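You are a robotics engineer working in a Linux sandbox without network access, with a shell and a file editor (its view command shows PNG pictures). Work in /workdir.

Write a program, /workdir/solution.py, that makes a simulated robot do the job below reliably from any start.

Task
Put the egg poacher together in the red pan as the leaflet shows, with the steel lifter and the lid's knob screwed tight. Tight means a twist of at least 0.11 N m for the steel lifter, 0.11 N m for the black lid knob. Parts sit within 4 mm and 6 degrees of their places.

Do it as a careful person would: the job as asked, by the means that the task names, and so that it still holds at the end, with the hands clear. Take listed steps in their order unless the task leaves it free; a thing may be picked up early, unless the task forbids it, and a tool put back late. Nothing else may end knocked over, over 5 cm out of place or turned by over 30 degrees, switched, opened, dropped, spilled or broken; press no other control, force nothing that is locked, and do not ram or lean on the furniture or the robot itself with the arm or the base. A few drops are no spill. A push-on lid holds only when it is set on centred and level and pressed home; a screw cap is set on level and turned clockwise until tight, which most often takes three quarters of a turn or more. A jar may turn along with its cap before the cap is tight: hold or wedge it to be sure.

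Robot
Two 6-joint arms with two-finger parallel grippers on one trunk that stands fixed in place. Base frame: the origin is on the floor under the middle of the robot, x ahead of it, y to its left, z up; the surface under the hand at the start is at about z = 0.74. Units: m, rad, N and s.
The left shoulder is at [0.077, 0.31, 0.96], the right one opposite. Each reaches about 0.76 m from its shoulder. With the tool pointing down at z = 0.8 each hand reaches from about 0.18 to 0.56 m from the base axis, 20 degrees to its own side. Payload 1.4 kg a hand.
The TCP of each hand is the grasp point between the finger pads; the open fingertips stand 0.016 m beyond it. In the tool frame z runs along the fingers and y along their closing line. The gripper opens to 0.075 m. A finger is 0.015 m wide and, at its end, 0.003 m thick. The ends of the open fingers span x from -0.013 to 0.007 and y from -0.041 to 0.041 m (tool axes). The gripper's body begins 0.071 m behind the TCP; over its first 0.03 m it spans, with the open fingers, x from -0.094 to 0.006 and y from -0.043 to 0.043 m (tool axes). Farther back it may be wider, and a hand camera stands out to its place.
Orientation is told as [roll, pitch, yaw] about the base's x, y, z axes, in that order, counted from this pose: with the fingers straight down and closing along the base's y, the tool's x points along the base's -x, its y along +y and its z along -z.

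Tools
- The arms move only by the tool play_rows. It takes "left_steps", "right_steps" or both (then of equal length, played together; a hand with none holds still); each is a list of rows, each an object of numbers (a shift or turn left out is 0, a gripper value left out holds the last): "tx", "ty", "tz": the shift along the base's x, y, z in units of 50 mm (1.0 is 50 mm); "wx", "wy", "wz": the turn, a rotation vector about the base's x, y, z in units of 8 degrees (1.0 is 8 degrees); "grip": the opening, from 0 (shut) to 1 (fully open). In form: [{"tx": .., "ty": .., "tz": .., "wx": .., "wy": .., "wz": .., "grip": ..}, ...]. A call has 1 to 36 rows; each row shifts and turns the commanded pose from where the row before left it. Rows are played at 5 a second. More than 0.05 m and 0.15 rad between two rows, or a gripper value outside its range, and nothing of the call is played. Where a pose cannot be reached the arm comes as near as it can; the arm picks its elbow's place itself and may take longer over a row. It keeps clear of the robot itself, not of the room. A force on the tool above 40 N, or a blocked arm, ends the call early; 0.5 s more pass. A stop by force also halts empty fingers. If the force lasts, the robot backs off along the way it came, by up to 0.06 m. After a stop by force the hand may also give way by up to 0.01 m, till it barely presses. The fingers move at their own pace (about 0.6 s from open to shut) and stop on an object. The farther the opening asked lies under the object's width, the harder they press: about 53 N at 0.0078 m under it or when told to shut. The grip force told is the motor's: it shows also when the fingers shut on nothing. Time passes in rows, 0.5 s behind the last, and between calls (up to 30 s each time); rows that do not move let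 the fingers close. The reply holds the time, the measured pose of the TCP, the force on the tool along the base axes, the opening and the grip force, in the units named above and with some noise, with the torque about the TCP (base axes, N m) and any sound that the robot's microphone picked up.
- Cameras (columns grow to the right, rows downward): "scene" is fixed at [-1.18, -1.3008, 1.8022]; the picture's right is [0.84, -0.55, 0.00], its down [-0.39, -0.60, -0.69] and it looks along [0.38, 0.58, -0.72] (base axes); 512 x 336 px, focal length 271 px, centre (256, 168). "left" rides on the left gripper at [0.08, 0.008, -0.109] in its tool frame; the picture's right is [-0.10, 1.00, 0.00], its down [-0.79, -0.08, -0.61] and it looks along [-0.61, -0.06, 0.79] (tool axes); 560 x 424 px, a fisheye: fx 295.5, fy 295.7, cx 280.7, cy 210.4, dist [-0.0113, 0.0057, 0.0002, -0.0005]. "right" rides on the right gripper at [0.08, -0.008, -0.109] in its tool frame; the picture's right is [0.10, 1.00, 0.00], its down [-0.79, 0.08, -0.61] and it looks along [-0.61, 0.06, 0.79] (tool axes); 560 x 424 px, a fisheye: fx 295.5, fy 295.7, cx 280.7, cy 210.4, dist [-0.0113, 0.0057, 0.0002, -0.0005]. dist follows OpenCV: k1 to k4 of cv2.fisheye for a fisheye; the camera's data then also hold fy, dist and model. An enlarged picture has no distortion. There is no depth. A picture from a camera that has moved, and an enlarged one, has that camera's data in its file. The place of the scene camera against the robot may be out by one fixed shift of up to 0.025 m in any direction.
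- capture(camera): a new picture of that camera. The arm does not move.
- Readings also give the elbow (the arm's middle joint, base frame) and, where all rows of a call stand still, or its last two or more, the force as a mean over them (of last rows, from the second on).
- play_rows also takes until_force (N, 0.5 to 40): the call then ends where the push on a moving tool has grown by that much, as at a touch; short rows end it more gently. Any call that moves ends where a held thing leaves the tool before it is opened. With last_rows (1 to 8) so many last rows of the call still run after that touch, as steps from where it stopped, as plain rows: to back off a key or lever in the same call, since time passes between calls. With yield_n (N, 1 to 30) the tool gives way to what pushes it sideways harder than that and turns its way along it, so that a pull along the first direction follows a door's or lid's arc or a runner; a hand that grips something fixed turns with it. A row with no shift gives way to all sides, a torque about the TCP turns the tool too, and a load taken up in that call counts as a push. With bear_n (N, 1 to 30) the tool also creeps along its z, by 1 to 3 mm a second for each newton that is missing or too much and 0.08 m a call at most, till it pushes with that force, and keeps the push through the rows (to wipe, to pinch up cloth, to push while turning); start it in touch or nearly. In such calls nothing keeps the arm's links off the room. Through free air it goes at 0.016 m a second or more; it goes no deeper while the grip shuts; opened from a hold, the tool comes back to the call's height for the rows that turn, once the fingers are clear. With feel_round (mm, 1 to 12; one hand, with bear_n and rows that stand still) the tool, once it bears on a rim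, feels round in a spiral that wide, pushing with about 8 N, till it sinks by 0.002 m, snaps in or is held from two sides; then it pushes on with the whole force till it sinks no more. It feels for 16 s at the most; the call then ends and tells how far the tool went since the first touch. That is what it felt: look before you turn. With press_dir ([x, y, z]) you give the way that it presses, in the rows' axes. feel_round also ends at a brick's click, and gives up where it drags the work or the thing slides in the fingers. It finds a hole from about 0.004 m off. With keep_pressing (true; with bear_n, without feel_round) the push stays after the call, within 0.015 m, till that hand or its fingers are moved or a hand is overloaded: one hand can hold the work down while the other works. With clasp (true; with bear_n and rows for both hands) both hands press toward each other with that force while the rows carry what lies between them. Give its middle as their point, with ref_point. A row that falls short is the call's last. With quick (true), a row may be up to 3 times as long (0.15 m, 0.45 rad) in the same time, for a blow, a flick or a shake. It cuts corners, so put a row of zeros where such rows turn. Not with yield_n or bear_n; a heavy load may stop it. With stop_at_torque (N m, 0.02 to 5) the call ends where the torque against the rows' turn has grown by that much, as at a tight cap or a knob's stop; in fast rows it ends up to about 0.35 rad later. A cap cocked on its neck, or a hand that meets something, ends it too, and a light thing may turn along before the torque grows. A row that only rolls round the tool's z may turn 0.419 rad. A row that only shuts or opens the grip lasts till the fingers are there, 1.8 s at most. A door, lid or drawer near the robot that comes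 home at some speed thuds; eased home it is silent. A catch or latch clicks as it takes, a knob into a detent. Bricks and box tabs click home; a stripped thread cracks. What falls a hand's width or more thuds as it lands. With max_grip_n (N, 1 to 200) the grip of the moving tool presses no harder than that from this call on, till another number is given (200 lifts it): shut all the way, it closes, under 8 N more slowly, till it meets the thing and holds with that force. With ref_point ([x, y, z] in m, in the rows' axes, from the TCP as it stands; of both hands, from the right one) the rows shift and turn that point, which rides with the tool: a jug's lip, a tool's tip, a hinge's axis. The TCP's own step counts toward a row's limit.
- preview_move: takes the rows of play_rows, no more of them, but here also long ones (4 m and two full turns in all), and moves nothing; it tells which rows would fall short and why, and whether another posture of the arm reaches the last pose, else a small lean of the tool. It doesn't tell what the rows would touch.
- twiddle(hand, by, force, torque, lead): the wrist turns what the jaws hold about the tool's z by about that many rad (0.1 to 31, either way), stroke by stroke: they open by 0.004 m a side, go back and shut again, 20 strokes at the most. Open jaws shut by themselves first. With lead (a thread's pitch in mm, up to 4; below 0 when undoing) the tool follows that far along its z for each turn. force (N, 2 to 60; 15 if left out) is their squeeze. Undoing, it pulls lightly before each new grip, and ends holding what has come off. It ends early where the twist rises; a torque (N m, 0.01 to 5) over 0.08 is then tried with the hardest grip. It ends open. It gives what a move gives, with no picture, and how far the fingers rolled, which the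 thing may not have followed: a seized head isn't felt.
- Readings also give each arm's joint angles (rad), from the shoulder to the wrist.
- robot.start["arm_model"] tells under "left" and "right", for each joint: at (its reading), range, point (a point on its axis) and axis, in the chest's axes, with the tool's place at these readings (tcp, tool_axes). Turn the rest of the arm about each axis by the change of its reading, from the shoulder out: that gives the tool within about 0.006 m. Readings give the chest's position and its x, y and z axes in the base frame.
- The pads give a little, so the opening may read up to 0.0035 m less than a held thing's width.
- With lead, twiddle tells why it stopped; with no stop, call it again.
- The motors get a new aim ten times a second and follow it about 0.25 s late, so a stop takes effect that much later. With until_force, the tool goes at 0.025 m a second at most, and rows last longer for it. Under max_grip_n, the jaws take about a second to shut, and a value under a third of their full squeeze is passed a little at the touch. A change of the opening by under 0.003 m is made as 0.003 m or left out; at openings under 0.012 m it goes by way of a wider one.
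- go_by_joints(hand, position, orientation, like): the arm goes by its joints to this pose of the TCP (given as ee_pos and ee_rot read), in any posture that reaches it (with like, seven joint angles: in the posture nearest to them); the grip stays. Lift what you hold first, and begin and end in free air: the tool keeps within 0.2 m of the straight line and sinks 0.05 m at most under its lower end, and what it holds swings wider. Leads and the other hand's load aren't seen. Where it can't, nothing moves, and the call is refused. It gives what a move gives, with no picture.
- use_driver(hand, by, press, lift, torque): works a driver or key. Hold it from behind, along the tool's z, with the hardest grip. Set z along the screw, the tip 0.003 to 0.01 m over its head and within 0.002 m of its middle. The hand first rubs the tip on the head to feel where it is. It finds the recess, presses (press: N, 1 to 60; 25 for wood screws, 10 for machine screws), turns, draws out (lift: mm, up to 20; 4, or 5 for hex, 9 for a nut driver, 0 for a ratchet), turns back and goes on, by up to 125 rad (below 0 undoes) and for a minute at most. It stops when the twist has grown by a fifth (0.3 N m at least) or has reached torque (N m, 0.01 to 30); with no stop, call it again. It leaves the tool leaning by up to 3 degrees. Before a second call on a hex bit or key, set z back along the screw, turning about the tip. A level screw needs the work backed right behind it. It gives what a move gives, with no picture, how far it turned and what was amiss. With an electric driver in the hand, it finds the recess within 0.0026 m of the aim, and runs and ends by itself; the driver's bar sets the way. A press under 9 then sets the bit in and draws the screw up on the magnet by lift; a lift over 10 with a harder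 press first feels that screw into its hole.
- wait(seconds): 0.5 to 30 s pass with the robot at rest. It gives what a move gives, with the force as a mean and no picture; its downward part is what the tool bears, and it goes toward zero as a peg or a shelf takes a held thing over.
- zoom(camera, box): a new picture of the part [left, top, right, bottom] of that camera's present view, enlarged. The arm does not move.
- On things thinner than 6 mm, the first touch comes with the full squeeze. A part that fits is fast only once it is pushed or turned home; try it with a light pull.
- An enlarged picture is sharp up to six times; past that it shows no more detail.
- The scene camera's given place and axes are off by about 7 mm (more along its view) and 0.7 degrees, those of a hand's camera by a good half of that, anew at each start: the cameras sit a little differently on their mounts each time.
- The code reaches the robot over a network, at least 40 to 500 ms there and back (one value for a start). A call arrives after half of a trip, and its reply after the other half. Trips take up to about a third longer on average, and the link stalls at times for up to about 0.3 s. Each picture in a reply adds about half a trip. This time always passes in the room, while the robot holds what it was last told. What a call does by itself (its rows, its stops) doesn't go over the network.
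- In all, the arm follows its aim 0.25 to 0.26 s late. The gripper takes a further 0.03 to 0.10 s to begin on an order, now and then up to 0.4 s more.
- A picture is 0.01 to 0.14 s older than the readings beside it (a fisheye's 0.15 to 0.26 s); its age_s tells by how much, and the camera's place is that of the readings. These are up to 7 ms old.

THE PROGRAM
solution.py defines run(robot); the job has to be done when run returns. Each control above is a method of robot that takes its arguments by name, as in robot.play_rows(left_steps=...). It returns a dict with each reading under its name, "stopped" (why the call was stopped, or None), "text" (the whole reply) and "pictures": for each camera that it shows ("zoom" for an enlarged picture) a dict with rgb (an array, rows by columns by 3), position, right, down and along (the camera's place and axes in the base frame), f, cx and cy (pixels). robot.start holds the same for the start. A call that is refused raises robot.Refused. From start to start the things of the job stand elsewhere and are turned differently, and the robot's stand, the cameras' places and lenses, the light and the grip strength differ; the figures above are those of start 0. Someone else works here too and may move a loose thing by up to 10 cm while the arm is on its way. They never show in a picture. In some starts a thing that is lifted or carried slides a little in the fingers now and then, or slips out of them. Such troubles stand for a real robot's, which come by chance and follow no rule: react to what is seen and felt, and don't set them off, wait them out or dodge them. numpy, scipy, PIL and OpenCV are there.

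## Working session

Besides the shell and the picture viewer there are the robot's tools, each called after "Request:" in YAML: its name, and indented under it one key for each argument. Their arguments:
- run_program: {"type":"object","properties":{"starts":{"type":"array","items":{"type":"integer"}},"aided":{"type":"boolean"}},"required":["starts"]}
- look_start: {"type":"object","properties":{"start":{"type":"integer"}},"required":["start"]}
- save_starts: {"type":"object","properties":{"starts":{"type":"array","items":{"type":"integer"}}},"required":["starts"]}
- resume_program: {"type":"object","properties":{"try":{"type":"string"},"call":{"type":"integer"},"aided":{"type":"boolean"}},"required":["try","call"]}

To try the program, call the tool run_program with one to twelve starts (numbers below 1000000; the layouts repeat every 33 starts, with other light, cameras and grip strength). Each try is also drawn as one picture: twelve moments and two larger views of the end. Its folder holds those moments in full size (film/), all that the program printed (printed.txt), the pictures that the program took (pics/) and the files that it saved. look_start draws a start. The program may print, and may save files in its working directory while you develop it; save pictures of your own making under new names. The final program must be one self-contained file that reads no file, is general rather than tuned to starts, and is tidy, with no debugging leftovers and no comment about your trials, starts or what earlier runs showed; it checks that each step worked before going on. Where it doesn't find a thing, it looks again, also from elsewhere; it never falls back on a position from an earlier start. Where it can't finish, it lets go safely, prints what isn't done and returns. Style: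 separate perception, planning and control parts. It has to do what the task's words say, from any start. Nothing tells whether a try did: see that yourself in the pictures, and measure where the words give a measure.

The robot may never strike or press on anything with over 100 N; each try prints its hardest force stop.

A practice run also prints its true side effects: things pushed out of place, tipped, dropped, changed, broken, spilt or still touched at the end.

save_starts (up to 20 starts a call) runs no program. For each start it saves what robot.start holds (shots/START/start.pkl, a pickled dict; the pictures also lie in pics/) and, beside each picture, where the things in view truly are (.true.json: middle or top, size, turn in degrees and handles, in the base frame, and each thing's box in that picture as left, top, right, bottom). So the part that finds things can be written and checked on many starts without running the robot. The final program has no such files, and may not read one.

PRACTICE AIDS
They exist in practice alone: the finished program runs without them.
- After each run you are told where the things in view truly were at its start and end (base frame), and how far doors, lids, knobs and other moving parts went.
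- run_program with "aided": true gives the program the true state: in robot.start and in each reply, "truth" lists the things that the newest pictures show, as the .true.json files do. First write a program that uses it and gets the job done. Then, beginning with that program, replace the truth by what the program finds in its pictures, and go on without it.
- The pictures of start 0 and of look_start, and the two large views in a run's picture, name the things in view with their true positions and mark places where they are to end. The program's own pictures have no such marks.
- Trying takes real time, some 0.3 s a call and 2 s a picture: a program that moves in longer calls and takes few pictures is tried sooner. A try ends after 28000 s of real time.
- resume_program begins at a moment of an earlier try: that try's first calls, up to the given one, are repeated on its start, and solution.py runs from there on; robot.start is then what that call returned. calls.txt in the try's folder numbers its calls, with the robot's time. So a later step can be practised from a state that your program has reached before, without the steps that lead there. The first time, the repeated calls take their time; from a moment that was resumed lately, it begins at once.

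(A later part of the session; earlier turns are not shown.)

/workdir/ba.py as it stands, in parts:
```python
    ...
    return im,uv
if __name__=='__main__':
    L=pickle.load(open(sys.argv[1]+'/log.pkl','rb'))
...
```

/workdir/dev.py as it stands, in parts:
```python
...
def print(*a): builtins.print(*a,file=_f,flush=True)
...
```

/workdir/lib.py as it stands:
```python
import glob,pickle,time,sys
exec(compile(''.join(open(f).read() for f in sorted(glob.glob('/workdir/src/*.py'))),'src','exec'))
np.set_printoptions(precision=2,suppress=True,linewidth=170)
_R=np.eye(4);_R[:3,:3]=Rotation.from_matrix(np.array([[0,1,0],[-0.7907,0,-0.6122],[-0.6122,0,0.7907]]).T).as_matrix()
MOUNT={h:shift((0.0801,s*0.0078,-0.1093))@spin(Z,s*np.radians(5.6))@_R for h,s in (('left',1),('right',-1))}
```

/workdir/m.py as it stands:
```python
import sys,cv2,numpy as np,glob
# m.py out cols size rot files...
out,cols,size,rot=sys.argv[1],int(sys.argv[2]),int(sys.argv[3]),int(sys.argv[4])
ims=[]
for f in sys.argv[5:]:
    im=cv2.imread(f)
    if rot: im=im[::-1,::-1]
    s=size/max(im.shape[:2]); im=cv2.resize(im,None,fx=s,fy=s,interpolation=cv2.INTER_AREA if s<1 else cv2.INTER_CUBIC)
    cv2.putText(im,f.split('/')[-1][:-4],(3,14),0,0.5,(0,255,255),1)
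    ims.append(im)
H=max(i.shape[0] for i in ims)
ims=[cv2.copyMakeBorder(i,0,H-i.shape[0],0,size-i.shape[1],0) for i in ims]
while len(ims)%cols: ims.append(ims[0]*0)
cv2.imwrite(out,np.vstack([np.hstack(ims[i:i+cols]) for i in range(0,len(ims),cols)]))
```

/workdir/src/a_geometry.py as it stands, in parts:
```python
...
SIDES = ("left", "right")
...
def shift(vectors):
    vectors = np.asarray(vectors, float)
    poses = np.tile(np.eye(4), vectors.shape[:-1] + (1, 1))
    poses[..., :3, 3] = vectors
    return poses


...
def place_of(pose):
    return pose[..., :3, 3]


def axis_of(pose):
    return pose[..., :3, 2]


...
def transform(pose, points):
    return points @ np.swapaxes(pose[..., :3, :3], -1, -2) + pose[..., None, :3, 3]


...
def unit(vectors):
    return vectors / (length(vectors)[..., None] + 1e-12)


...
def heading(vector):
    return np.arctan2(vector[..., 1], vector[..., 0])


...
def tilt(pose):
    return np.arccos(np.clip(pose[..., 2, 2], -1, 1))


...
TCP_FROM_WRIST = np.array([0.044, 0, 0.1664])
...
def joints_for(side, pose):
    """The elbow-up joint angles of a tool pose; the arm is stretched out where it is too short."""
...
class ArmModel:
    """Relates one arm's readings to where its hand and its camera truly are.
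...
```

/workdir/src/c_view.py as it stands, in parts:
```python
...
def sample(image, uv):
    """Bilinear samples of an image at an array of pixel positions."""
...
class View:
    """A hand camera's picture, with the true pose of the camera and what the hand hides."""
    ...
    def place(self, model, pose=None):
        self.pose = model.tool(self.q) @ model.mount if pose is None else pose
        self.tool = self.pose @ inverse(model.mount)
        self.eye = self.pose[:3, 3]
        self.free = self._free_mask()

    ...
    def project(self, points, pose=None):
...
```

```bash
cd /workdir; cat > t6.py <<'EOF'
from lib import *
import re
for M,t in pickle.load(open('runs/010_start0/log.pkl','rb')):
    m=re.search(r'row (\d+): the arm would meet([^;]*)',t)
    rows=re.search(r'short: row ([\d, ]*)',t)
    if not m: 
        if rows: print('   other',M[1:3,3],re.findall(r'row (\d+): ([^;)]*)',t)[:3])
        continue
    k=int(m.group(1));P=shift((-0.01*(k-1),0,0))@M
    q=joints_for('left',P)
    print(place_of(P),np.degrees([heading(axis_of(P)),np.pi-tilt(P)]).round(),'cam',transform(P,np.array([[0.095,0.008,-0.115]]))[0].round(3).tolist(),'wr',transform(P,-TCP_FROM_WRIST[None])[0].round(3).tolist(),q[:4],m.group(2))
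EOF
python3 t6.py | cut -c1-170 | grep -v other; python3 t6.py | grep other | head -12
```

```text
[ 0.29 -0.1   0.77] [ 0. 20.] cam [0.161, -0.092, 0.846] wr [0.274, -0.1, 0.941] [-1.08  0.85  1.45  0.67]  the robot's body
[ 0.31 -0.1   0.77] [ 0. 40.] cam [0.163, -0.092, 0.797] wr [0.237, -0.1, 0.926] [-1.15  0.8   1.64  0.38]  the robot's body
[ 0.3  -0.1   0.77] [ 0. 55.] cam [0.151, -0.092, 0.758] wr [0.189, -0.1, 0.901] [-1.26  0.8   1.78  0.15]  the robot's body
[ 0.27 -0.1   0.77] [-45.  40.] cam [0.172, 0.009, 0.797] wr [0.218, -0.048, 0.926] [-1.14  0.62  2.06 -0.2 ]  the robot's body
[ 0.22 -0.1   0.77] [-90.  20.] cam [0.228, 0.029, 0.846] wr [0.22, -0.084, 0.941] [-1.18  0.7   1.75  0.37]  the robot's body
[0.16 0.05 0.77] [0. 0.] cam [0.065, 0.058, 0.885] wr [0.204, 0.05, 0.936] [-1.05  0.41  2.27  0.47]  the robot's body
[0.29 0.05 0.77] [ 0. 20.] cam [0.161, 0.058, 0.846] wr [0.274, 0.05, 0.941] [-0.86  0.46  2.16  0.29]  the robot's body
[0.31 0.05 0.77] [ 0. 40.] cam [0.163, 0.058, 0.797] wr [0.237, 0.05, 0.926] [-0.96  0.43  2.35 -0.09]  the robot's body
[0.29 0.05 0.77] [ 0. 55.] cam [0.141, 0.058, 0.758] wr [0.179, 0.05, 0.901] [-1.13  0.46  2.51 -0.38]  the robot's body
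[0.27 0.05 0.77] [-45.  40.] cam [0.172, 0.159, 0.797] wr [0.218, 0.102, 0.926] [-0.9   0.31  2.64 -0.5 ]  the robot's body
[0.28 0.05 0.77] [45. 40.] cam [0.171, -0.048, 0.797] wr [0.228, -0.002, 0.926] [-1.06  0.64  1.92  0.8 ]  the robot's body
[0.22 0.05 0.77] [-90.  20.] cam [0.228, 0.179, 0.846] wr [0.22, 0.066, 0.941] [-0.97  0.33  2.38  0.14]  the robot's body
[0.18 0.2  0.77] [0. 0.] cam [0.085, 0.208, 0.885] wr [0.224, 0.2, 0.936] [-0.55  0.13  2.67  0.34]  the robot's body
[0.29 0.2  0.77] [ 0. 20.] cam [0.161, 0.208, 0.846] wr [0.274, 0.2, 0.941] [-0.44  0.19  2.59  0.05]  the robot's body
[0.31 0.2  0.77] [ 0. 40.] cam [0.163, 0.208, 0.797] wr [0.237, 0.2, 0.926] [-0.51  0.18  2.83 -0.49]  the robot's body
[0.29 0.2  0.77] [ 0. 55.] cam [0.141, 0.208, 0.758] wr [0.179, 0.2, 0.901] [-0.7   0.41  3.07 -1.16]  the robot's body
[0.27 0.2  0.77] [-45.  40.] cam [0.172, 0.309, 0.797] wr [0.218, 0.252, 0.926] [-0.3   0.07  2.98 -0.54]  the robot's body
[0.28 0.2  0.77] [45. 40.] cam [0.171, 0.102, 0.797] wr [0.228, 0.148, 0.926] [-0.73  0.27  2.56  0.27]  the robot's body
[0.22 0.2  0.77] [-90.  20.] cam [0.228, 0.329, 0.846] wr [0.22, 0.216, 0.941] [-0.49  0.03  2.76  0.18]  the robot's body
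[0.15 0.2  0.77] [180.  30.] cam [0.125, 0.208, 0.917] wr [0.271, 0.2, 0.892] [-0.44  0.55  2.38  0.69]  the robot's body
[0.2  0.3  0.77] [0. 0.] cam [0.105, 0.308, 0.885] wr [0.244, 0.3, 0.936] [0.   0.1  2.71 0.33]  the robot's body
[0.29 0.3  0.77] [ 0. 20.] cam [0.161, 0.308, 0.846] wr [0.274, 0.3, 0.941] [ 0.    0.12  2.68 -0.01]  the robot's body
[0.31 0.3  0.77] [ 0. 40.] cam [0.163, 0.308, 0.797] wr [0.237, 0.3, 0.926] [ 0.    0.12  2.95 -0.62]  the robot's body
[0.27 0.3  0.77] [-45.  40.] cam [0.172, 0.409, 0.797] wr [0.218, 0.352, 0.926] [ 0.32  0.05  2.89 -0.17]  the robot's body
[0.28 0.3  0.77] [45. 40.] cam [0.171, 0.202, 0.797] wr [0.228, 0.248, 0.926] [-0.3   0.08  2.86 -0.18]  the robot's body
[0.22 0.3  0.77] [-90.  20.] cam [0.228, 0.429, 0.846] wr [0.22, 0.316, 0.941] [0.1  0.01 2.78 0.39]  the robot's body
[0.15 0.3  0.77] [180.  30.] cam [0.125, 0.308, 0.917] wr [0.271, 0.3, 0.892] [0.   0.52 2.47 0.68]  the robot's body
[0.16 0.45 0.77] [0. 0.] cam [0.065, 0.458, 0.885] wr [0.204, 0.45, 0.936] [0.81 0.18 2.61 0.35]  the robot's body
[0.19 0.45 0.77] [ 0. 20.] cam [0.061, 0.458, 0.846] wr [0.174, 0.45, 0.941] [0.92 0.05 2.75 0.13]  the robot's body
[0.21 0.45 0.77] [ 0. 40.] cam [0.063, 0.458, 0.797] wr [0.137, 0.45, 0.926] [ 1.1   0.06  2.89 -0.17]  the robot's body
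[0.24 0.45 0.77] [ 0. 55.] cam [0.091, 0.458, 0.758] wr [0.129, 0.45, 0.901] [ 1.14  0.27  2.97 -0.63]  the robot's body
[0.23 0.45 0.77] [-45.  40.] cam [0.132, 0.559, 0.797] wr [0.178, 0.502, 0.926] [1.04 0.35 2.45 0.55]  the robot's body
[0.28 0.45 0.77] [45. 40.] cam [0.171, 0.352, 0.797] wr [0.228, 0.398, 0.926] [ 0.53  0.16  2.87 -0.58]  the robot's body
[ 0.17 -0.1   0.84] [ 0. 20.] cam [0.041, -0.092, 0.916] wr [0.154, -0.1, 1.011] [-1.34  0.6   1.58  0.87]  the robot's body
[ 0.18 -0.1   0.84] [ 0. 40.] cam [0.033, -0.092, 0.867] wr [0.107, -0.1, 0.996] [-1.45  0.6   1.66  0.79]  the robot's body
[ 0.32 -0.1   0.84] [ 0. 55.] cam [0.171, -0.092, 0.828] wr [0.209, -0.1, 0.971] [-1.21  0.65  1.72  0.31]  the robot's body
[ 0.21 -0.1   0.84] [-45.  40.] cam [0.112, 0.009, 0.867] wr [0.158, -0.048, 0.996] [-1.3   0.37  2.08  0.06]  the robot's body
[ 0.2  -0.1   0.84] [-90.  20.] cam [0.208, 0.029, 0.916] wr [0.2, -0.084, 1.011] [-1.22  0.54  1.7   0.57]  the robot's body
[0.16 0.05 0.84] [0. 0.] cam [0.065, 0.058, 0.955] wr [0.204, 0.05, 1.006] [-1.05  0.22  2.17  0.75]  the robot's body
[0.17 0.05 0.84] [ 0. 20.] cam [0.041, 0.058, 0.916] wr [0.154, 0.05, 1.011] [-1.21  0.1   2.29  0.62]  the robot's body
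[0.18 0.05 0.84] [ 0. 40.] cam [0.033, 0.058, 0.867] wr [0.107, 0.05, 0.996] [-1.39  0.09  2.38  0.52]  the robot's body
[0.32 0.05 0.84] [ 0. 55.] cam [0.171, 0.058, 0.828] wr [0.209, 0.05, 0.971] [-1.03  0.22  2.42 -0.13]  the robot's body
[0.21 0.05 0.84] [-45.  40.] cam [0.112, 0.159, 0.867] wr [0.158, 0.102, 0.996] [-1.11 -0.12  2.67 -0.07]  the robot's body
[0.2  0.05 0.84] [-90.  20.] cam [0.208, 0.179, 0.916] wr [0.2, 0.066, 1.011] [-1.03  0.08  2.32  0.43]  the robot's body
[0.16 0.2  0.84] [0. 0.] cam [0.065, 0.208, 0.955] wr [0.204, 0.2, 1.006] [-0.61 -0.21  2.6   0.75]  the robot's body
[0.17 0.2  0.84] [ 0. 20.] cam [0.041, 0.208, 0.916] wr [0.154, 0.2, 1.011] [-0.81 -0.51  2.76  0.65]  the robot's body
[0.25 0.2  0.84] [ 0. 40.] cam [0.103, 0.208, 0.867] wr [0.177, 0.2, 0.996] [-0.71 -0.46  2.85  0.18]  the robot's body
[0.32 0.2  0.84] [ 0. 55.] cam [0.171, 0.208, 0.828] wr [0.209, 0.2, 0.971] [-0.59 -0.19  2.92 -0.45]  the robot's body
[0.21 0.2  0.84] [-45.  40.] cam [0.112, 0.309, 0.867] wr [0.158, 0.252, 0.996] [-0.46 -0.83  2.98  0.31]  the robot's body
[0.21 0.2  0.84] [45. 40.] cam [0.101, 0.102, 0.867] wr [0.158, 0.148, 0.996] [-1.   -0.1   2.57  0.85]  the robot's body
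[0.2  0.2  0.84] [-90.  20.] cam [0.208, 0.329, 0.916] wr [0.2, 0.216, 1.011] [-0.54 -0.35  2.67  0.63]  the robot's body
[0.22 0.3  0.84] [0. 0.] cam [0.125, 0.308, 0.955] wr [0.264, 0.3, 1.006] [ 0.   -0.09  2.5   0.73]  the robot's body
[0.25 0.3  0.84] [ 0. 20.] cam [0.121, 0.308, 0.916] wr [0.234, 0.3, 1.011] [ 0.   -0.34  2.68  0.45]  the robot's body
[0.25 0.3  0.84] [ 0. 40.] cam [0.103, 0.308, 0.867] wr [0.177, 0.3, 0.996] [ 0.   -0.77  2.98  0.24]  the robot's body
[0.32 0.3  0.84] [ 0. 55.] cam [0.171, 0.308, 0.828] wr [0.209, 0.3, 0.971] [ 0.   -0.37  3.05 -0.5 ]  the robot's body
[0.21 0.3  0.84] [-45.  40.] cam [0.112, 0.409, 0.867] wr [0.158, 0.352, 0.996] [ 0.49 -0.63  2.87  0.66]  the robot's body
[0.21 0.3  0.84] [45. 40.] cam [0.101, 0.202, 0.867] wr [0.158, 0.248, 0.996] [-0.49 -0.63  2.87  0.66]  the robot's body
[0.2  0.3  0.84] [-90.  20.] cam [0.208, 0.429, 0.916] wr [0.2, 0.316, 1.011] [ 0.11 -0.38  2.69  0.88]  the robot's body
[0.16 0.45 0.84] [0. 0.] cam [0.065, 0.458, 0.955] wr [0.204, 0.45, 1.006] [ 0.81 -0.08  2.49  0.73]  the robot's body
[0.17 0.45 0.84] [ 0. 20.] cam [0.041, 0.458, 0.916] wr [0.154, 0.45, 1.011] [ 1.01 -0.28  2.63  0.6 ]  the robot's body
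[0.18 0.45 0.84] [ 0. 40.] cam [0.033, 0.458, 0.867] wr [0.107, 0.45, 0.996] [ 1.27 -0.35  2.75  0.5 ]  the robot's body
[0.19 0.45 0.84] [ 0. 55.] cam [0.041, 0.458, 0.828] wr [0.079, 0.45, 0.971] [ 1.45 -0.26  2.81  0.41]  the robot's body
[0.21 0.45 0.84] [-45.  40.] cam [0.112, 0.559, 0.867] wr [0.158, 0.502, 0.996] [1.12 0.1  2.38 0.93]  the robot's body
[0.22 0.45 0.84] [45. 40.] cam [0.111, 0.352, 0.867] wr [0.168, 0.398, 0.996] [ 0.74 -0.54  2.91  0.07]  the robot's body
[0.13 0.05 0.92] [ 0. 55.] cam [-0.019, 0.058, 0.908] wr [0.019, 0.05, 1.051] [-1.73  0.07  2.15  1.15]  the robot's body
[0.13 0.2  0.92] [ 0. 20.] cam [0.001, 0.208, 0.996] wr [0.114, 0.2, 1.091] [-1.07 -0.7   2.5   1.17]  the robot's body
[0.15 0.2  0.92] [ 0. 40.] cam [0.003, 0.208, 0.947] wr [0.077, 0.2, 1.076] [-1.4  -0.76  2.58  1.18]  the robot's body
[0.16 0.2  0.92] [ 0. 55.] cam [0.011, 0.208, 0.908] wr [0.049, 0.2, 1.051] [-1.68 -0.63  2.64  1.29]  the robot's body
[0.23 0.2  0.92] [-45.  40.] cam [0.132, 0.309, 0.947] wr [0.178, 0.252, 1.076] [-0.39 -0.8   2.65  0.64]  the robot's body
[0.19 0.3  0.92] [0. 0.] cam [0.095, 0.308, 1.035] wr [0.234, 0.3, 1.086] [ 0.   -0.36  2.36  1.15]  the robot's body
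[0.24 0.3  0.92] [ 0. 20.] cam [0.111, 0.308, 0.996] wr [0.224, 0.3, 1.091] [ 0.   -0.52  2.44  0.87]  the robot's body
[0.28 0.3  0.92] [ 0. 40.] cam [0.133, 0.308, 0.947] wr [0.207, 0.3, 1.076] [ 0.   -0.71  2.63  0.52]  the robot's body
[0.27 0.3  0.92] [ 0. 55.] cam [0.121, 0.308, 0.908] wr [0.159, 0.3, 1.051] [ 0.   -1.09  2.85  0.41]  the robot's body
[0.19 0.3  0.92] [-45.  40.] cam [0.092, 0.409, 0.947] wr [0.138, 0.352, 1.076] [ 0.59 -0.81  2.59  1.19]  the robot's body
[0.19 0.3  0.92] [45. 40.] cam [0.081, 0.202, 0.947] wr [0.138, 0.248, 1.076] [-0.59 -0.81  2.59  1.19]  the robot's body
[0.18 0.3  0.92] [-90.  20.] cam [0.188, 0.429, 0.996] wr [0.18, 0.316, 1.091] [ 0.13 -0.59  2.46  1.32]  the robot's body
[0.22 0.45 0.92] [45. 40.] cam [0.111, 0.352, 0.947] wr [0.168, 0.398, 1.076] [ 0.74 -0.71  2.63  0.52]  the robot's body
   other [-0.1   0.77] [('1', "the arm can't take that pose from this posture")]
   other [-0.1   0.77] [('1', 'joint 4 at its end (1 is at the shoulder')]
   other [-0.1   0.77] [('1', 'joint 4 at its end (1 is at the shoulder')]
   other [0.05 0.77] [('1', 'joint 4 at its end (1 is at the shoulder')]
   other [0.3  0.77] [('8', 'joint 3 at its end (1 is at the shoulder')]
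   other [0.45 0.77] [('4', 'joint 6 at its end (1 is at the shoulder')]
   other [0.45 0.77] [('1', 'joint 4 at its end (1 is at the shoulder')]
   other [-0.1   0.84] [('1', 'joint 4 at its end (1 is at the shoulder')]
   other [-0.1   0.84] [('1', 'joint 4 at its end (1 is at the shoulder')]
   other [-0.1   0.84] [('1', 'joint 4 at its end (1 is at the shoulder')]
   other [0.05 0.84] [('18', 'joint 6 at its end (1 is at the shoulder')]
   other [0.05 0.84] [('1', 'joint 4 at its end (1 is at the shoulder')]
```

```bash
cd /workdir; python3 m.py v/a.png 4 400 1 runs/007_start0/pics/0{07,12,17,21,08,13}_zoom.png runs/007_start0/pics/0{06,11}_right.png; python3 - <<'EOF'
import pickle
L=pickle.load(open('/workdir/runs/008_start0/log.pkl','rb'))
import cv2,numpy as np
ims=[]
for i,e in enumerate(L):
    if e['tag'] in('pan','plate','lifter','cup','lid','knob','cup2','plate_stud','lid_stud','leaflet'):
        im=e['pic']['rgb'][::-1,::-1,::-1]; s=200/max(im.shape[:2]); im=cv2.resize(im,None,fx=s,fy=s,interpolation=cv2.INTER_AREA)
        im=cv2.copyMakeBorder(im,0,200-im.shape[0],0,200-im.shape[1],0); cv2.putText(im,str(i),(2,14),0,.5,(0,255,255)); ims.append(im)
while len(ims)%9: ims.append(ims[0]*0)
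cv2.imwrite('/workdir/v/b.png',np.vstack([np.hstack(ims[i:i+9]) for i in range(0,len(ims),9)]))
EOF
```

```text
(no output)
```

View /workdir/v/a.png

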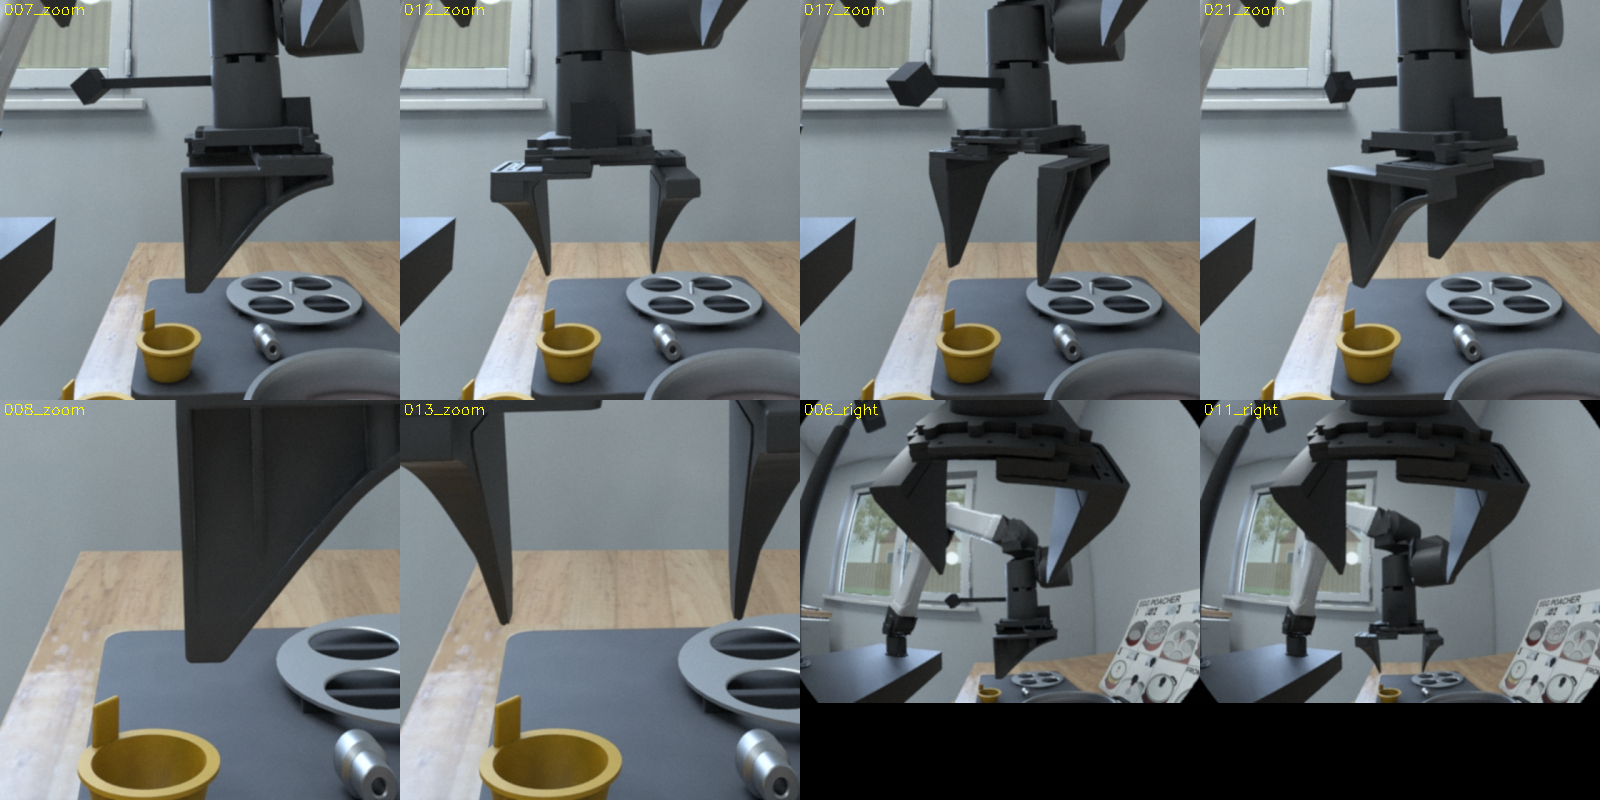

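View /workdir/v/b.png

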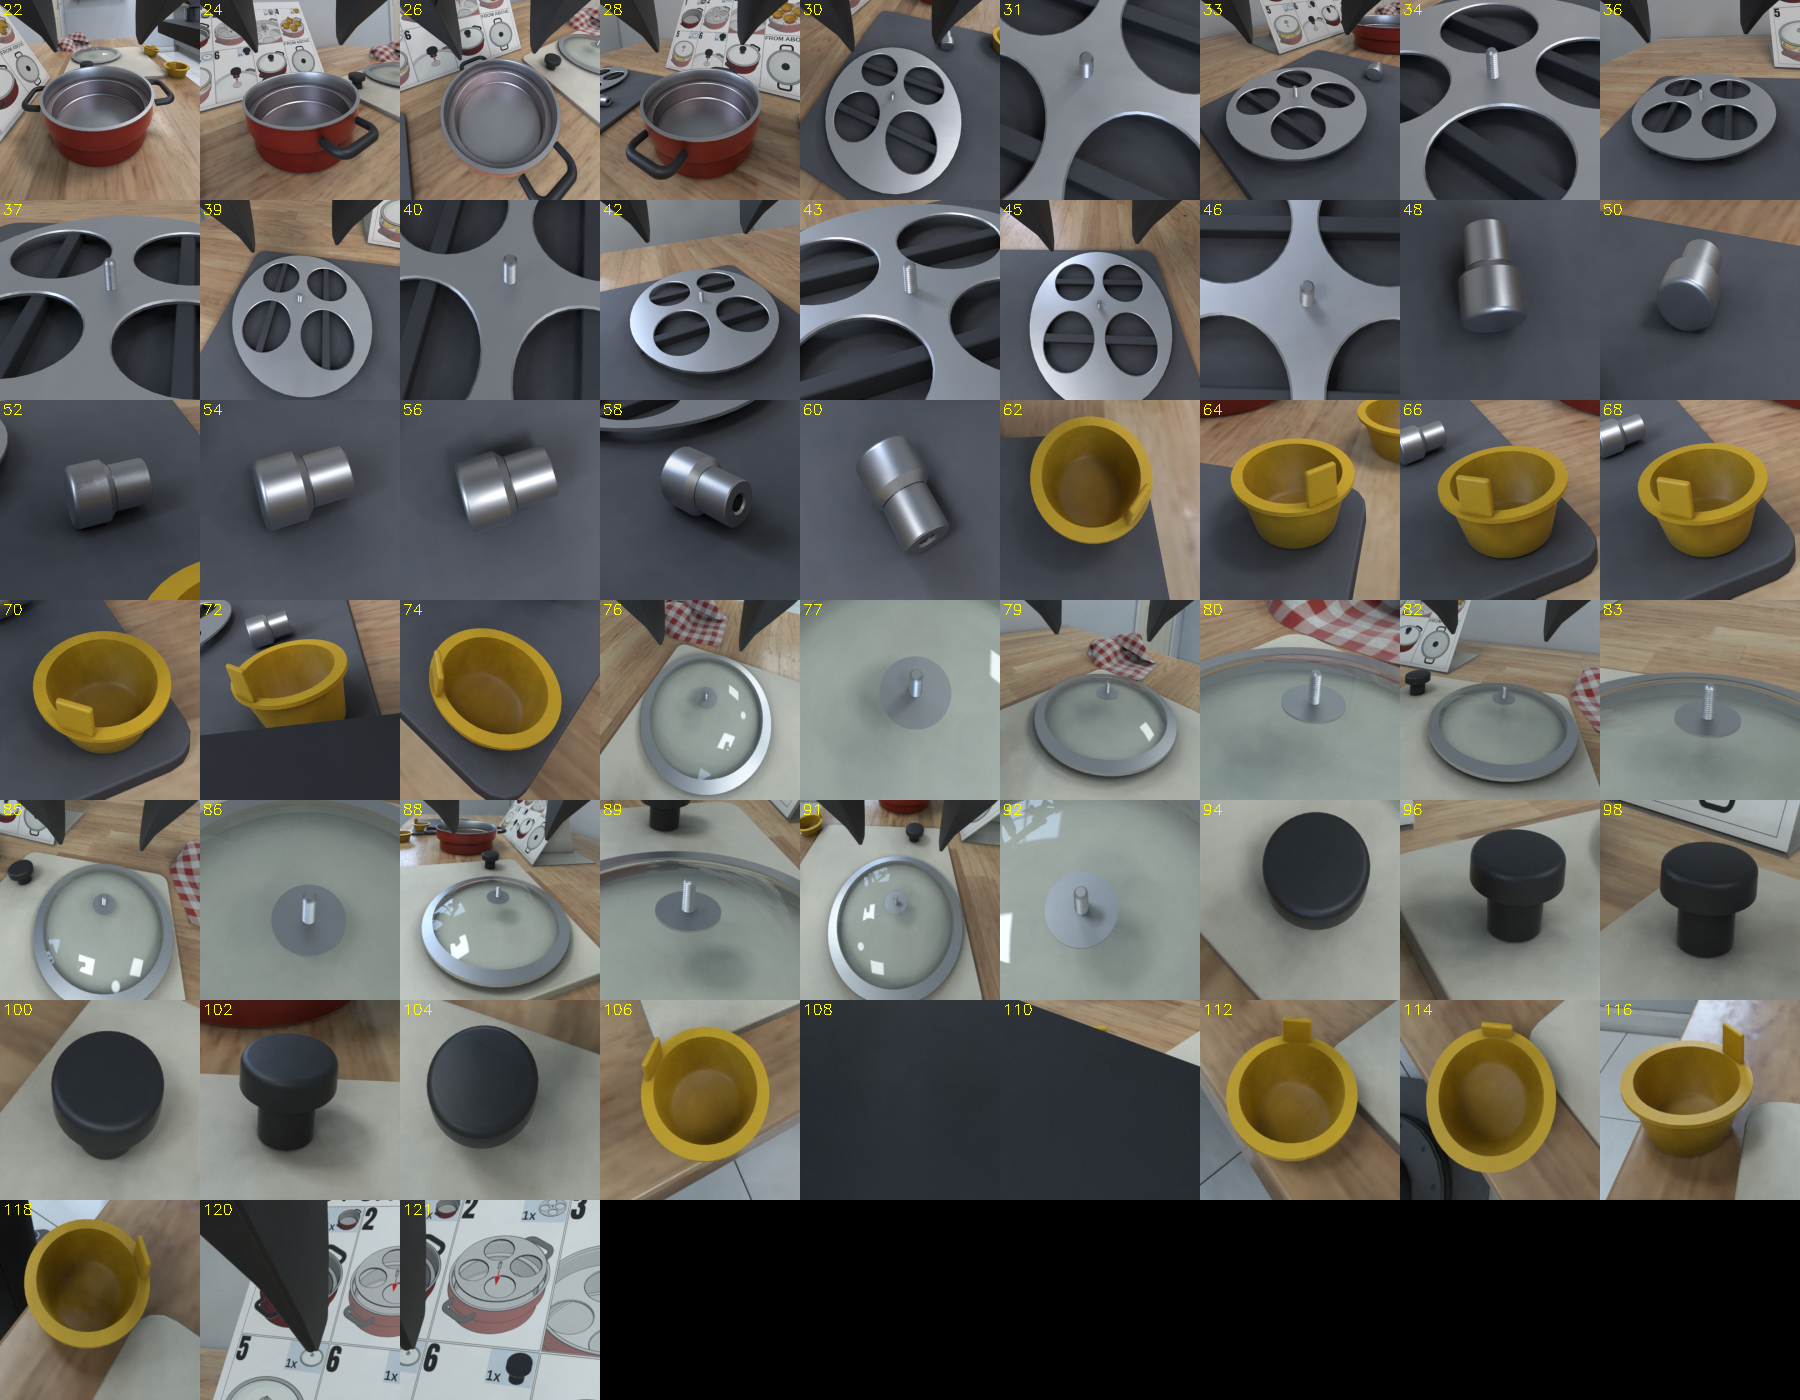

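```bash
cd /workdir; cat > t7.py <<'EOF'
from lib import *
L=pickle.load(open('runs/008_start0/log.pkl','rb'))
models={s:ArmModel(s,*L[0]['models'][s]) for s in SIDES}
def view(i):
    e=L[i];v=View(e['pic'],models[e['side']],e['opening']);v.place(models[e['side']],e['pose']);return v
def elevation(v,P,R,Z0,Z1,n=620):
    # picture laid on the vertical plane through P, facing the camera
    d=unit((np.array(P)-v.eye)*[1,1,0]);r=np.cross(d,Z);s=2*R/n
    a,b=np.meshgrid(np.arange(-R,R,s),np.arange(Z1,Z0,-s))
    im=sample(v.rgb,v.project(np.array(P)+a[...,None]*r+b[...,None]*Z))
    im=np.uint8(np.clip(255*(im/255)**0.7,0,255))[...,::-1].copy()
    g=0.005 if R<0.05 else 0.02
    for x in np.arange(-20,21)*g:
        o=im.copy();cv2.line(o,(int((x+R)/s),0),(int((x+R)/s),2000),(0,255,0),1);cv2.line(o,(0,int((Z1-x)/s)),(2000,int((Z1-x)/s)),(0,255,0),1);im=cv2.addWeighted(im,.8,o,.2,0)
        cv2.putText(im,'%d'%round(x*1000),(int((x+R)/s)-8,12),0,.4,(0,255,255));cv2.putText(im,'%d'%round(x*1000),(0,int((Z1-x)/s)+4),0,.4,(0,255,255))
    return cv2.resize(im,(n,n))
if __name__=='__main__':
    o=[elevation(view(22),(0.484,0.09,0.74),.14,-.1,.18),elevation(view(64),(0.33,0.277,0.75),.04,-.015,.065),elevation(view(96),(0.514,-0.095,0.75),.028,-.01,.046),
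       elevation(view(88),(0.485,-0.251,0.75),.12,-.1,.14),elevation(view(89),(0.485,-0.251,0.75),.02,.015,.055),elevation(view(43),(0.485,0.445,0.759),.02,-.01,.03)]
    cv2.imwrite('v/a.png',np.vstack([np.hstack(o[:3]),np.hstack(o[3:])]))
EOF
python3 t7.py
```

```text
(no output)
```

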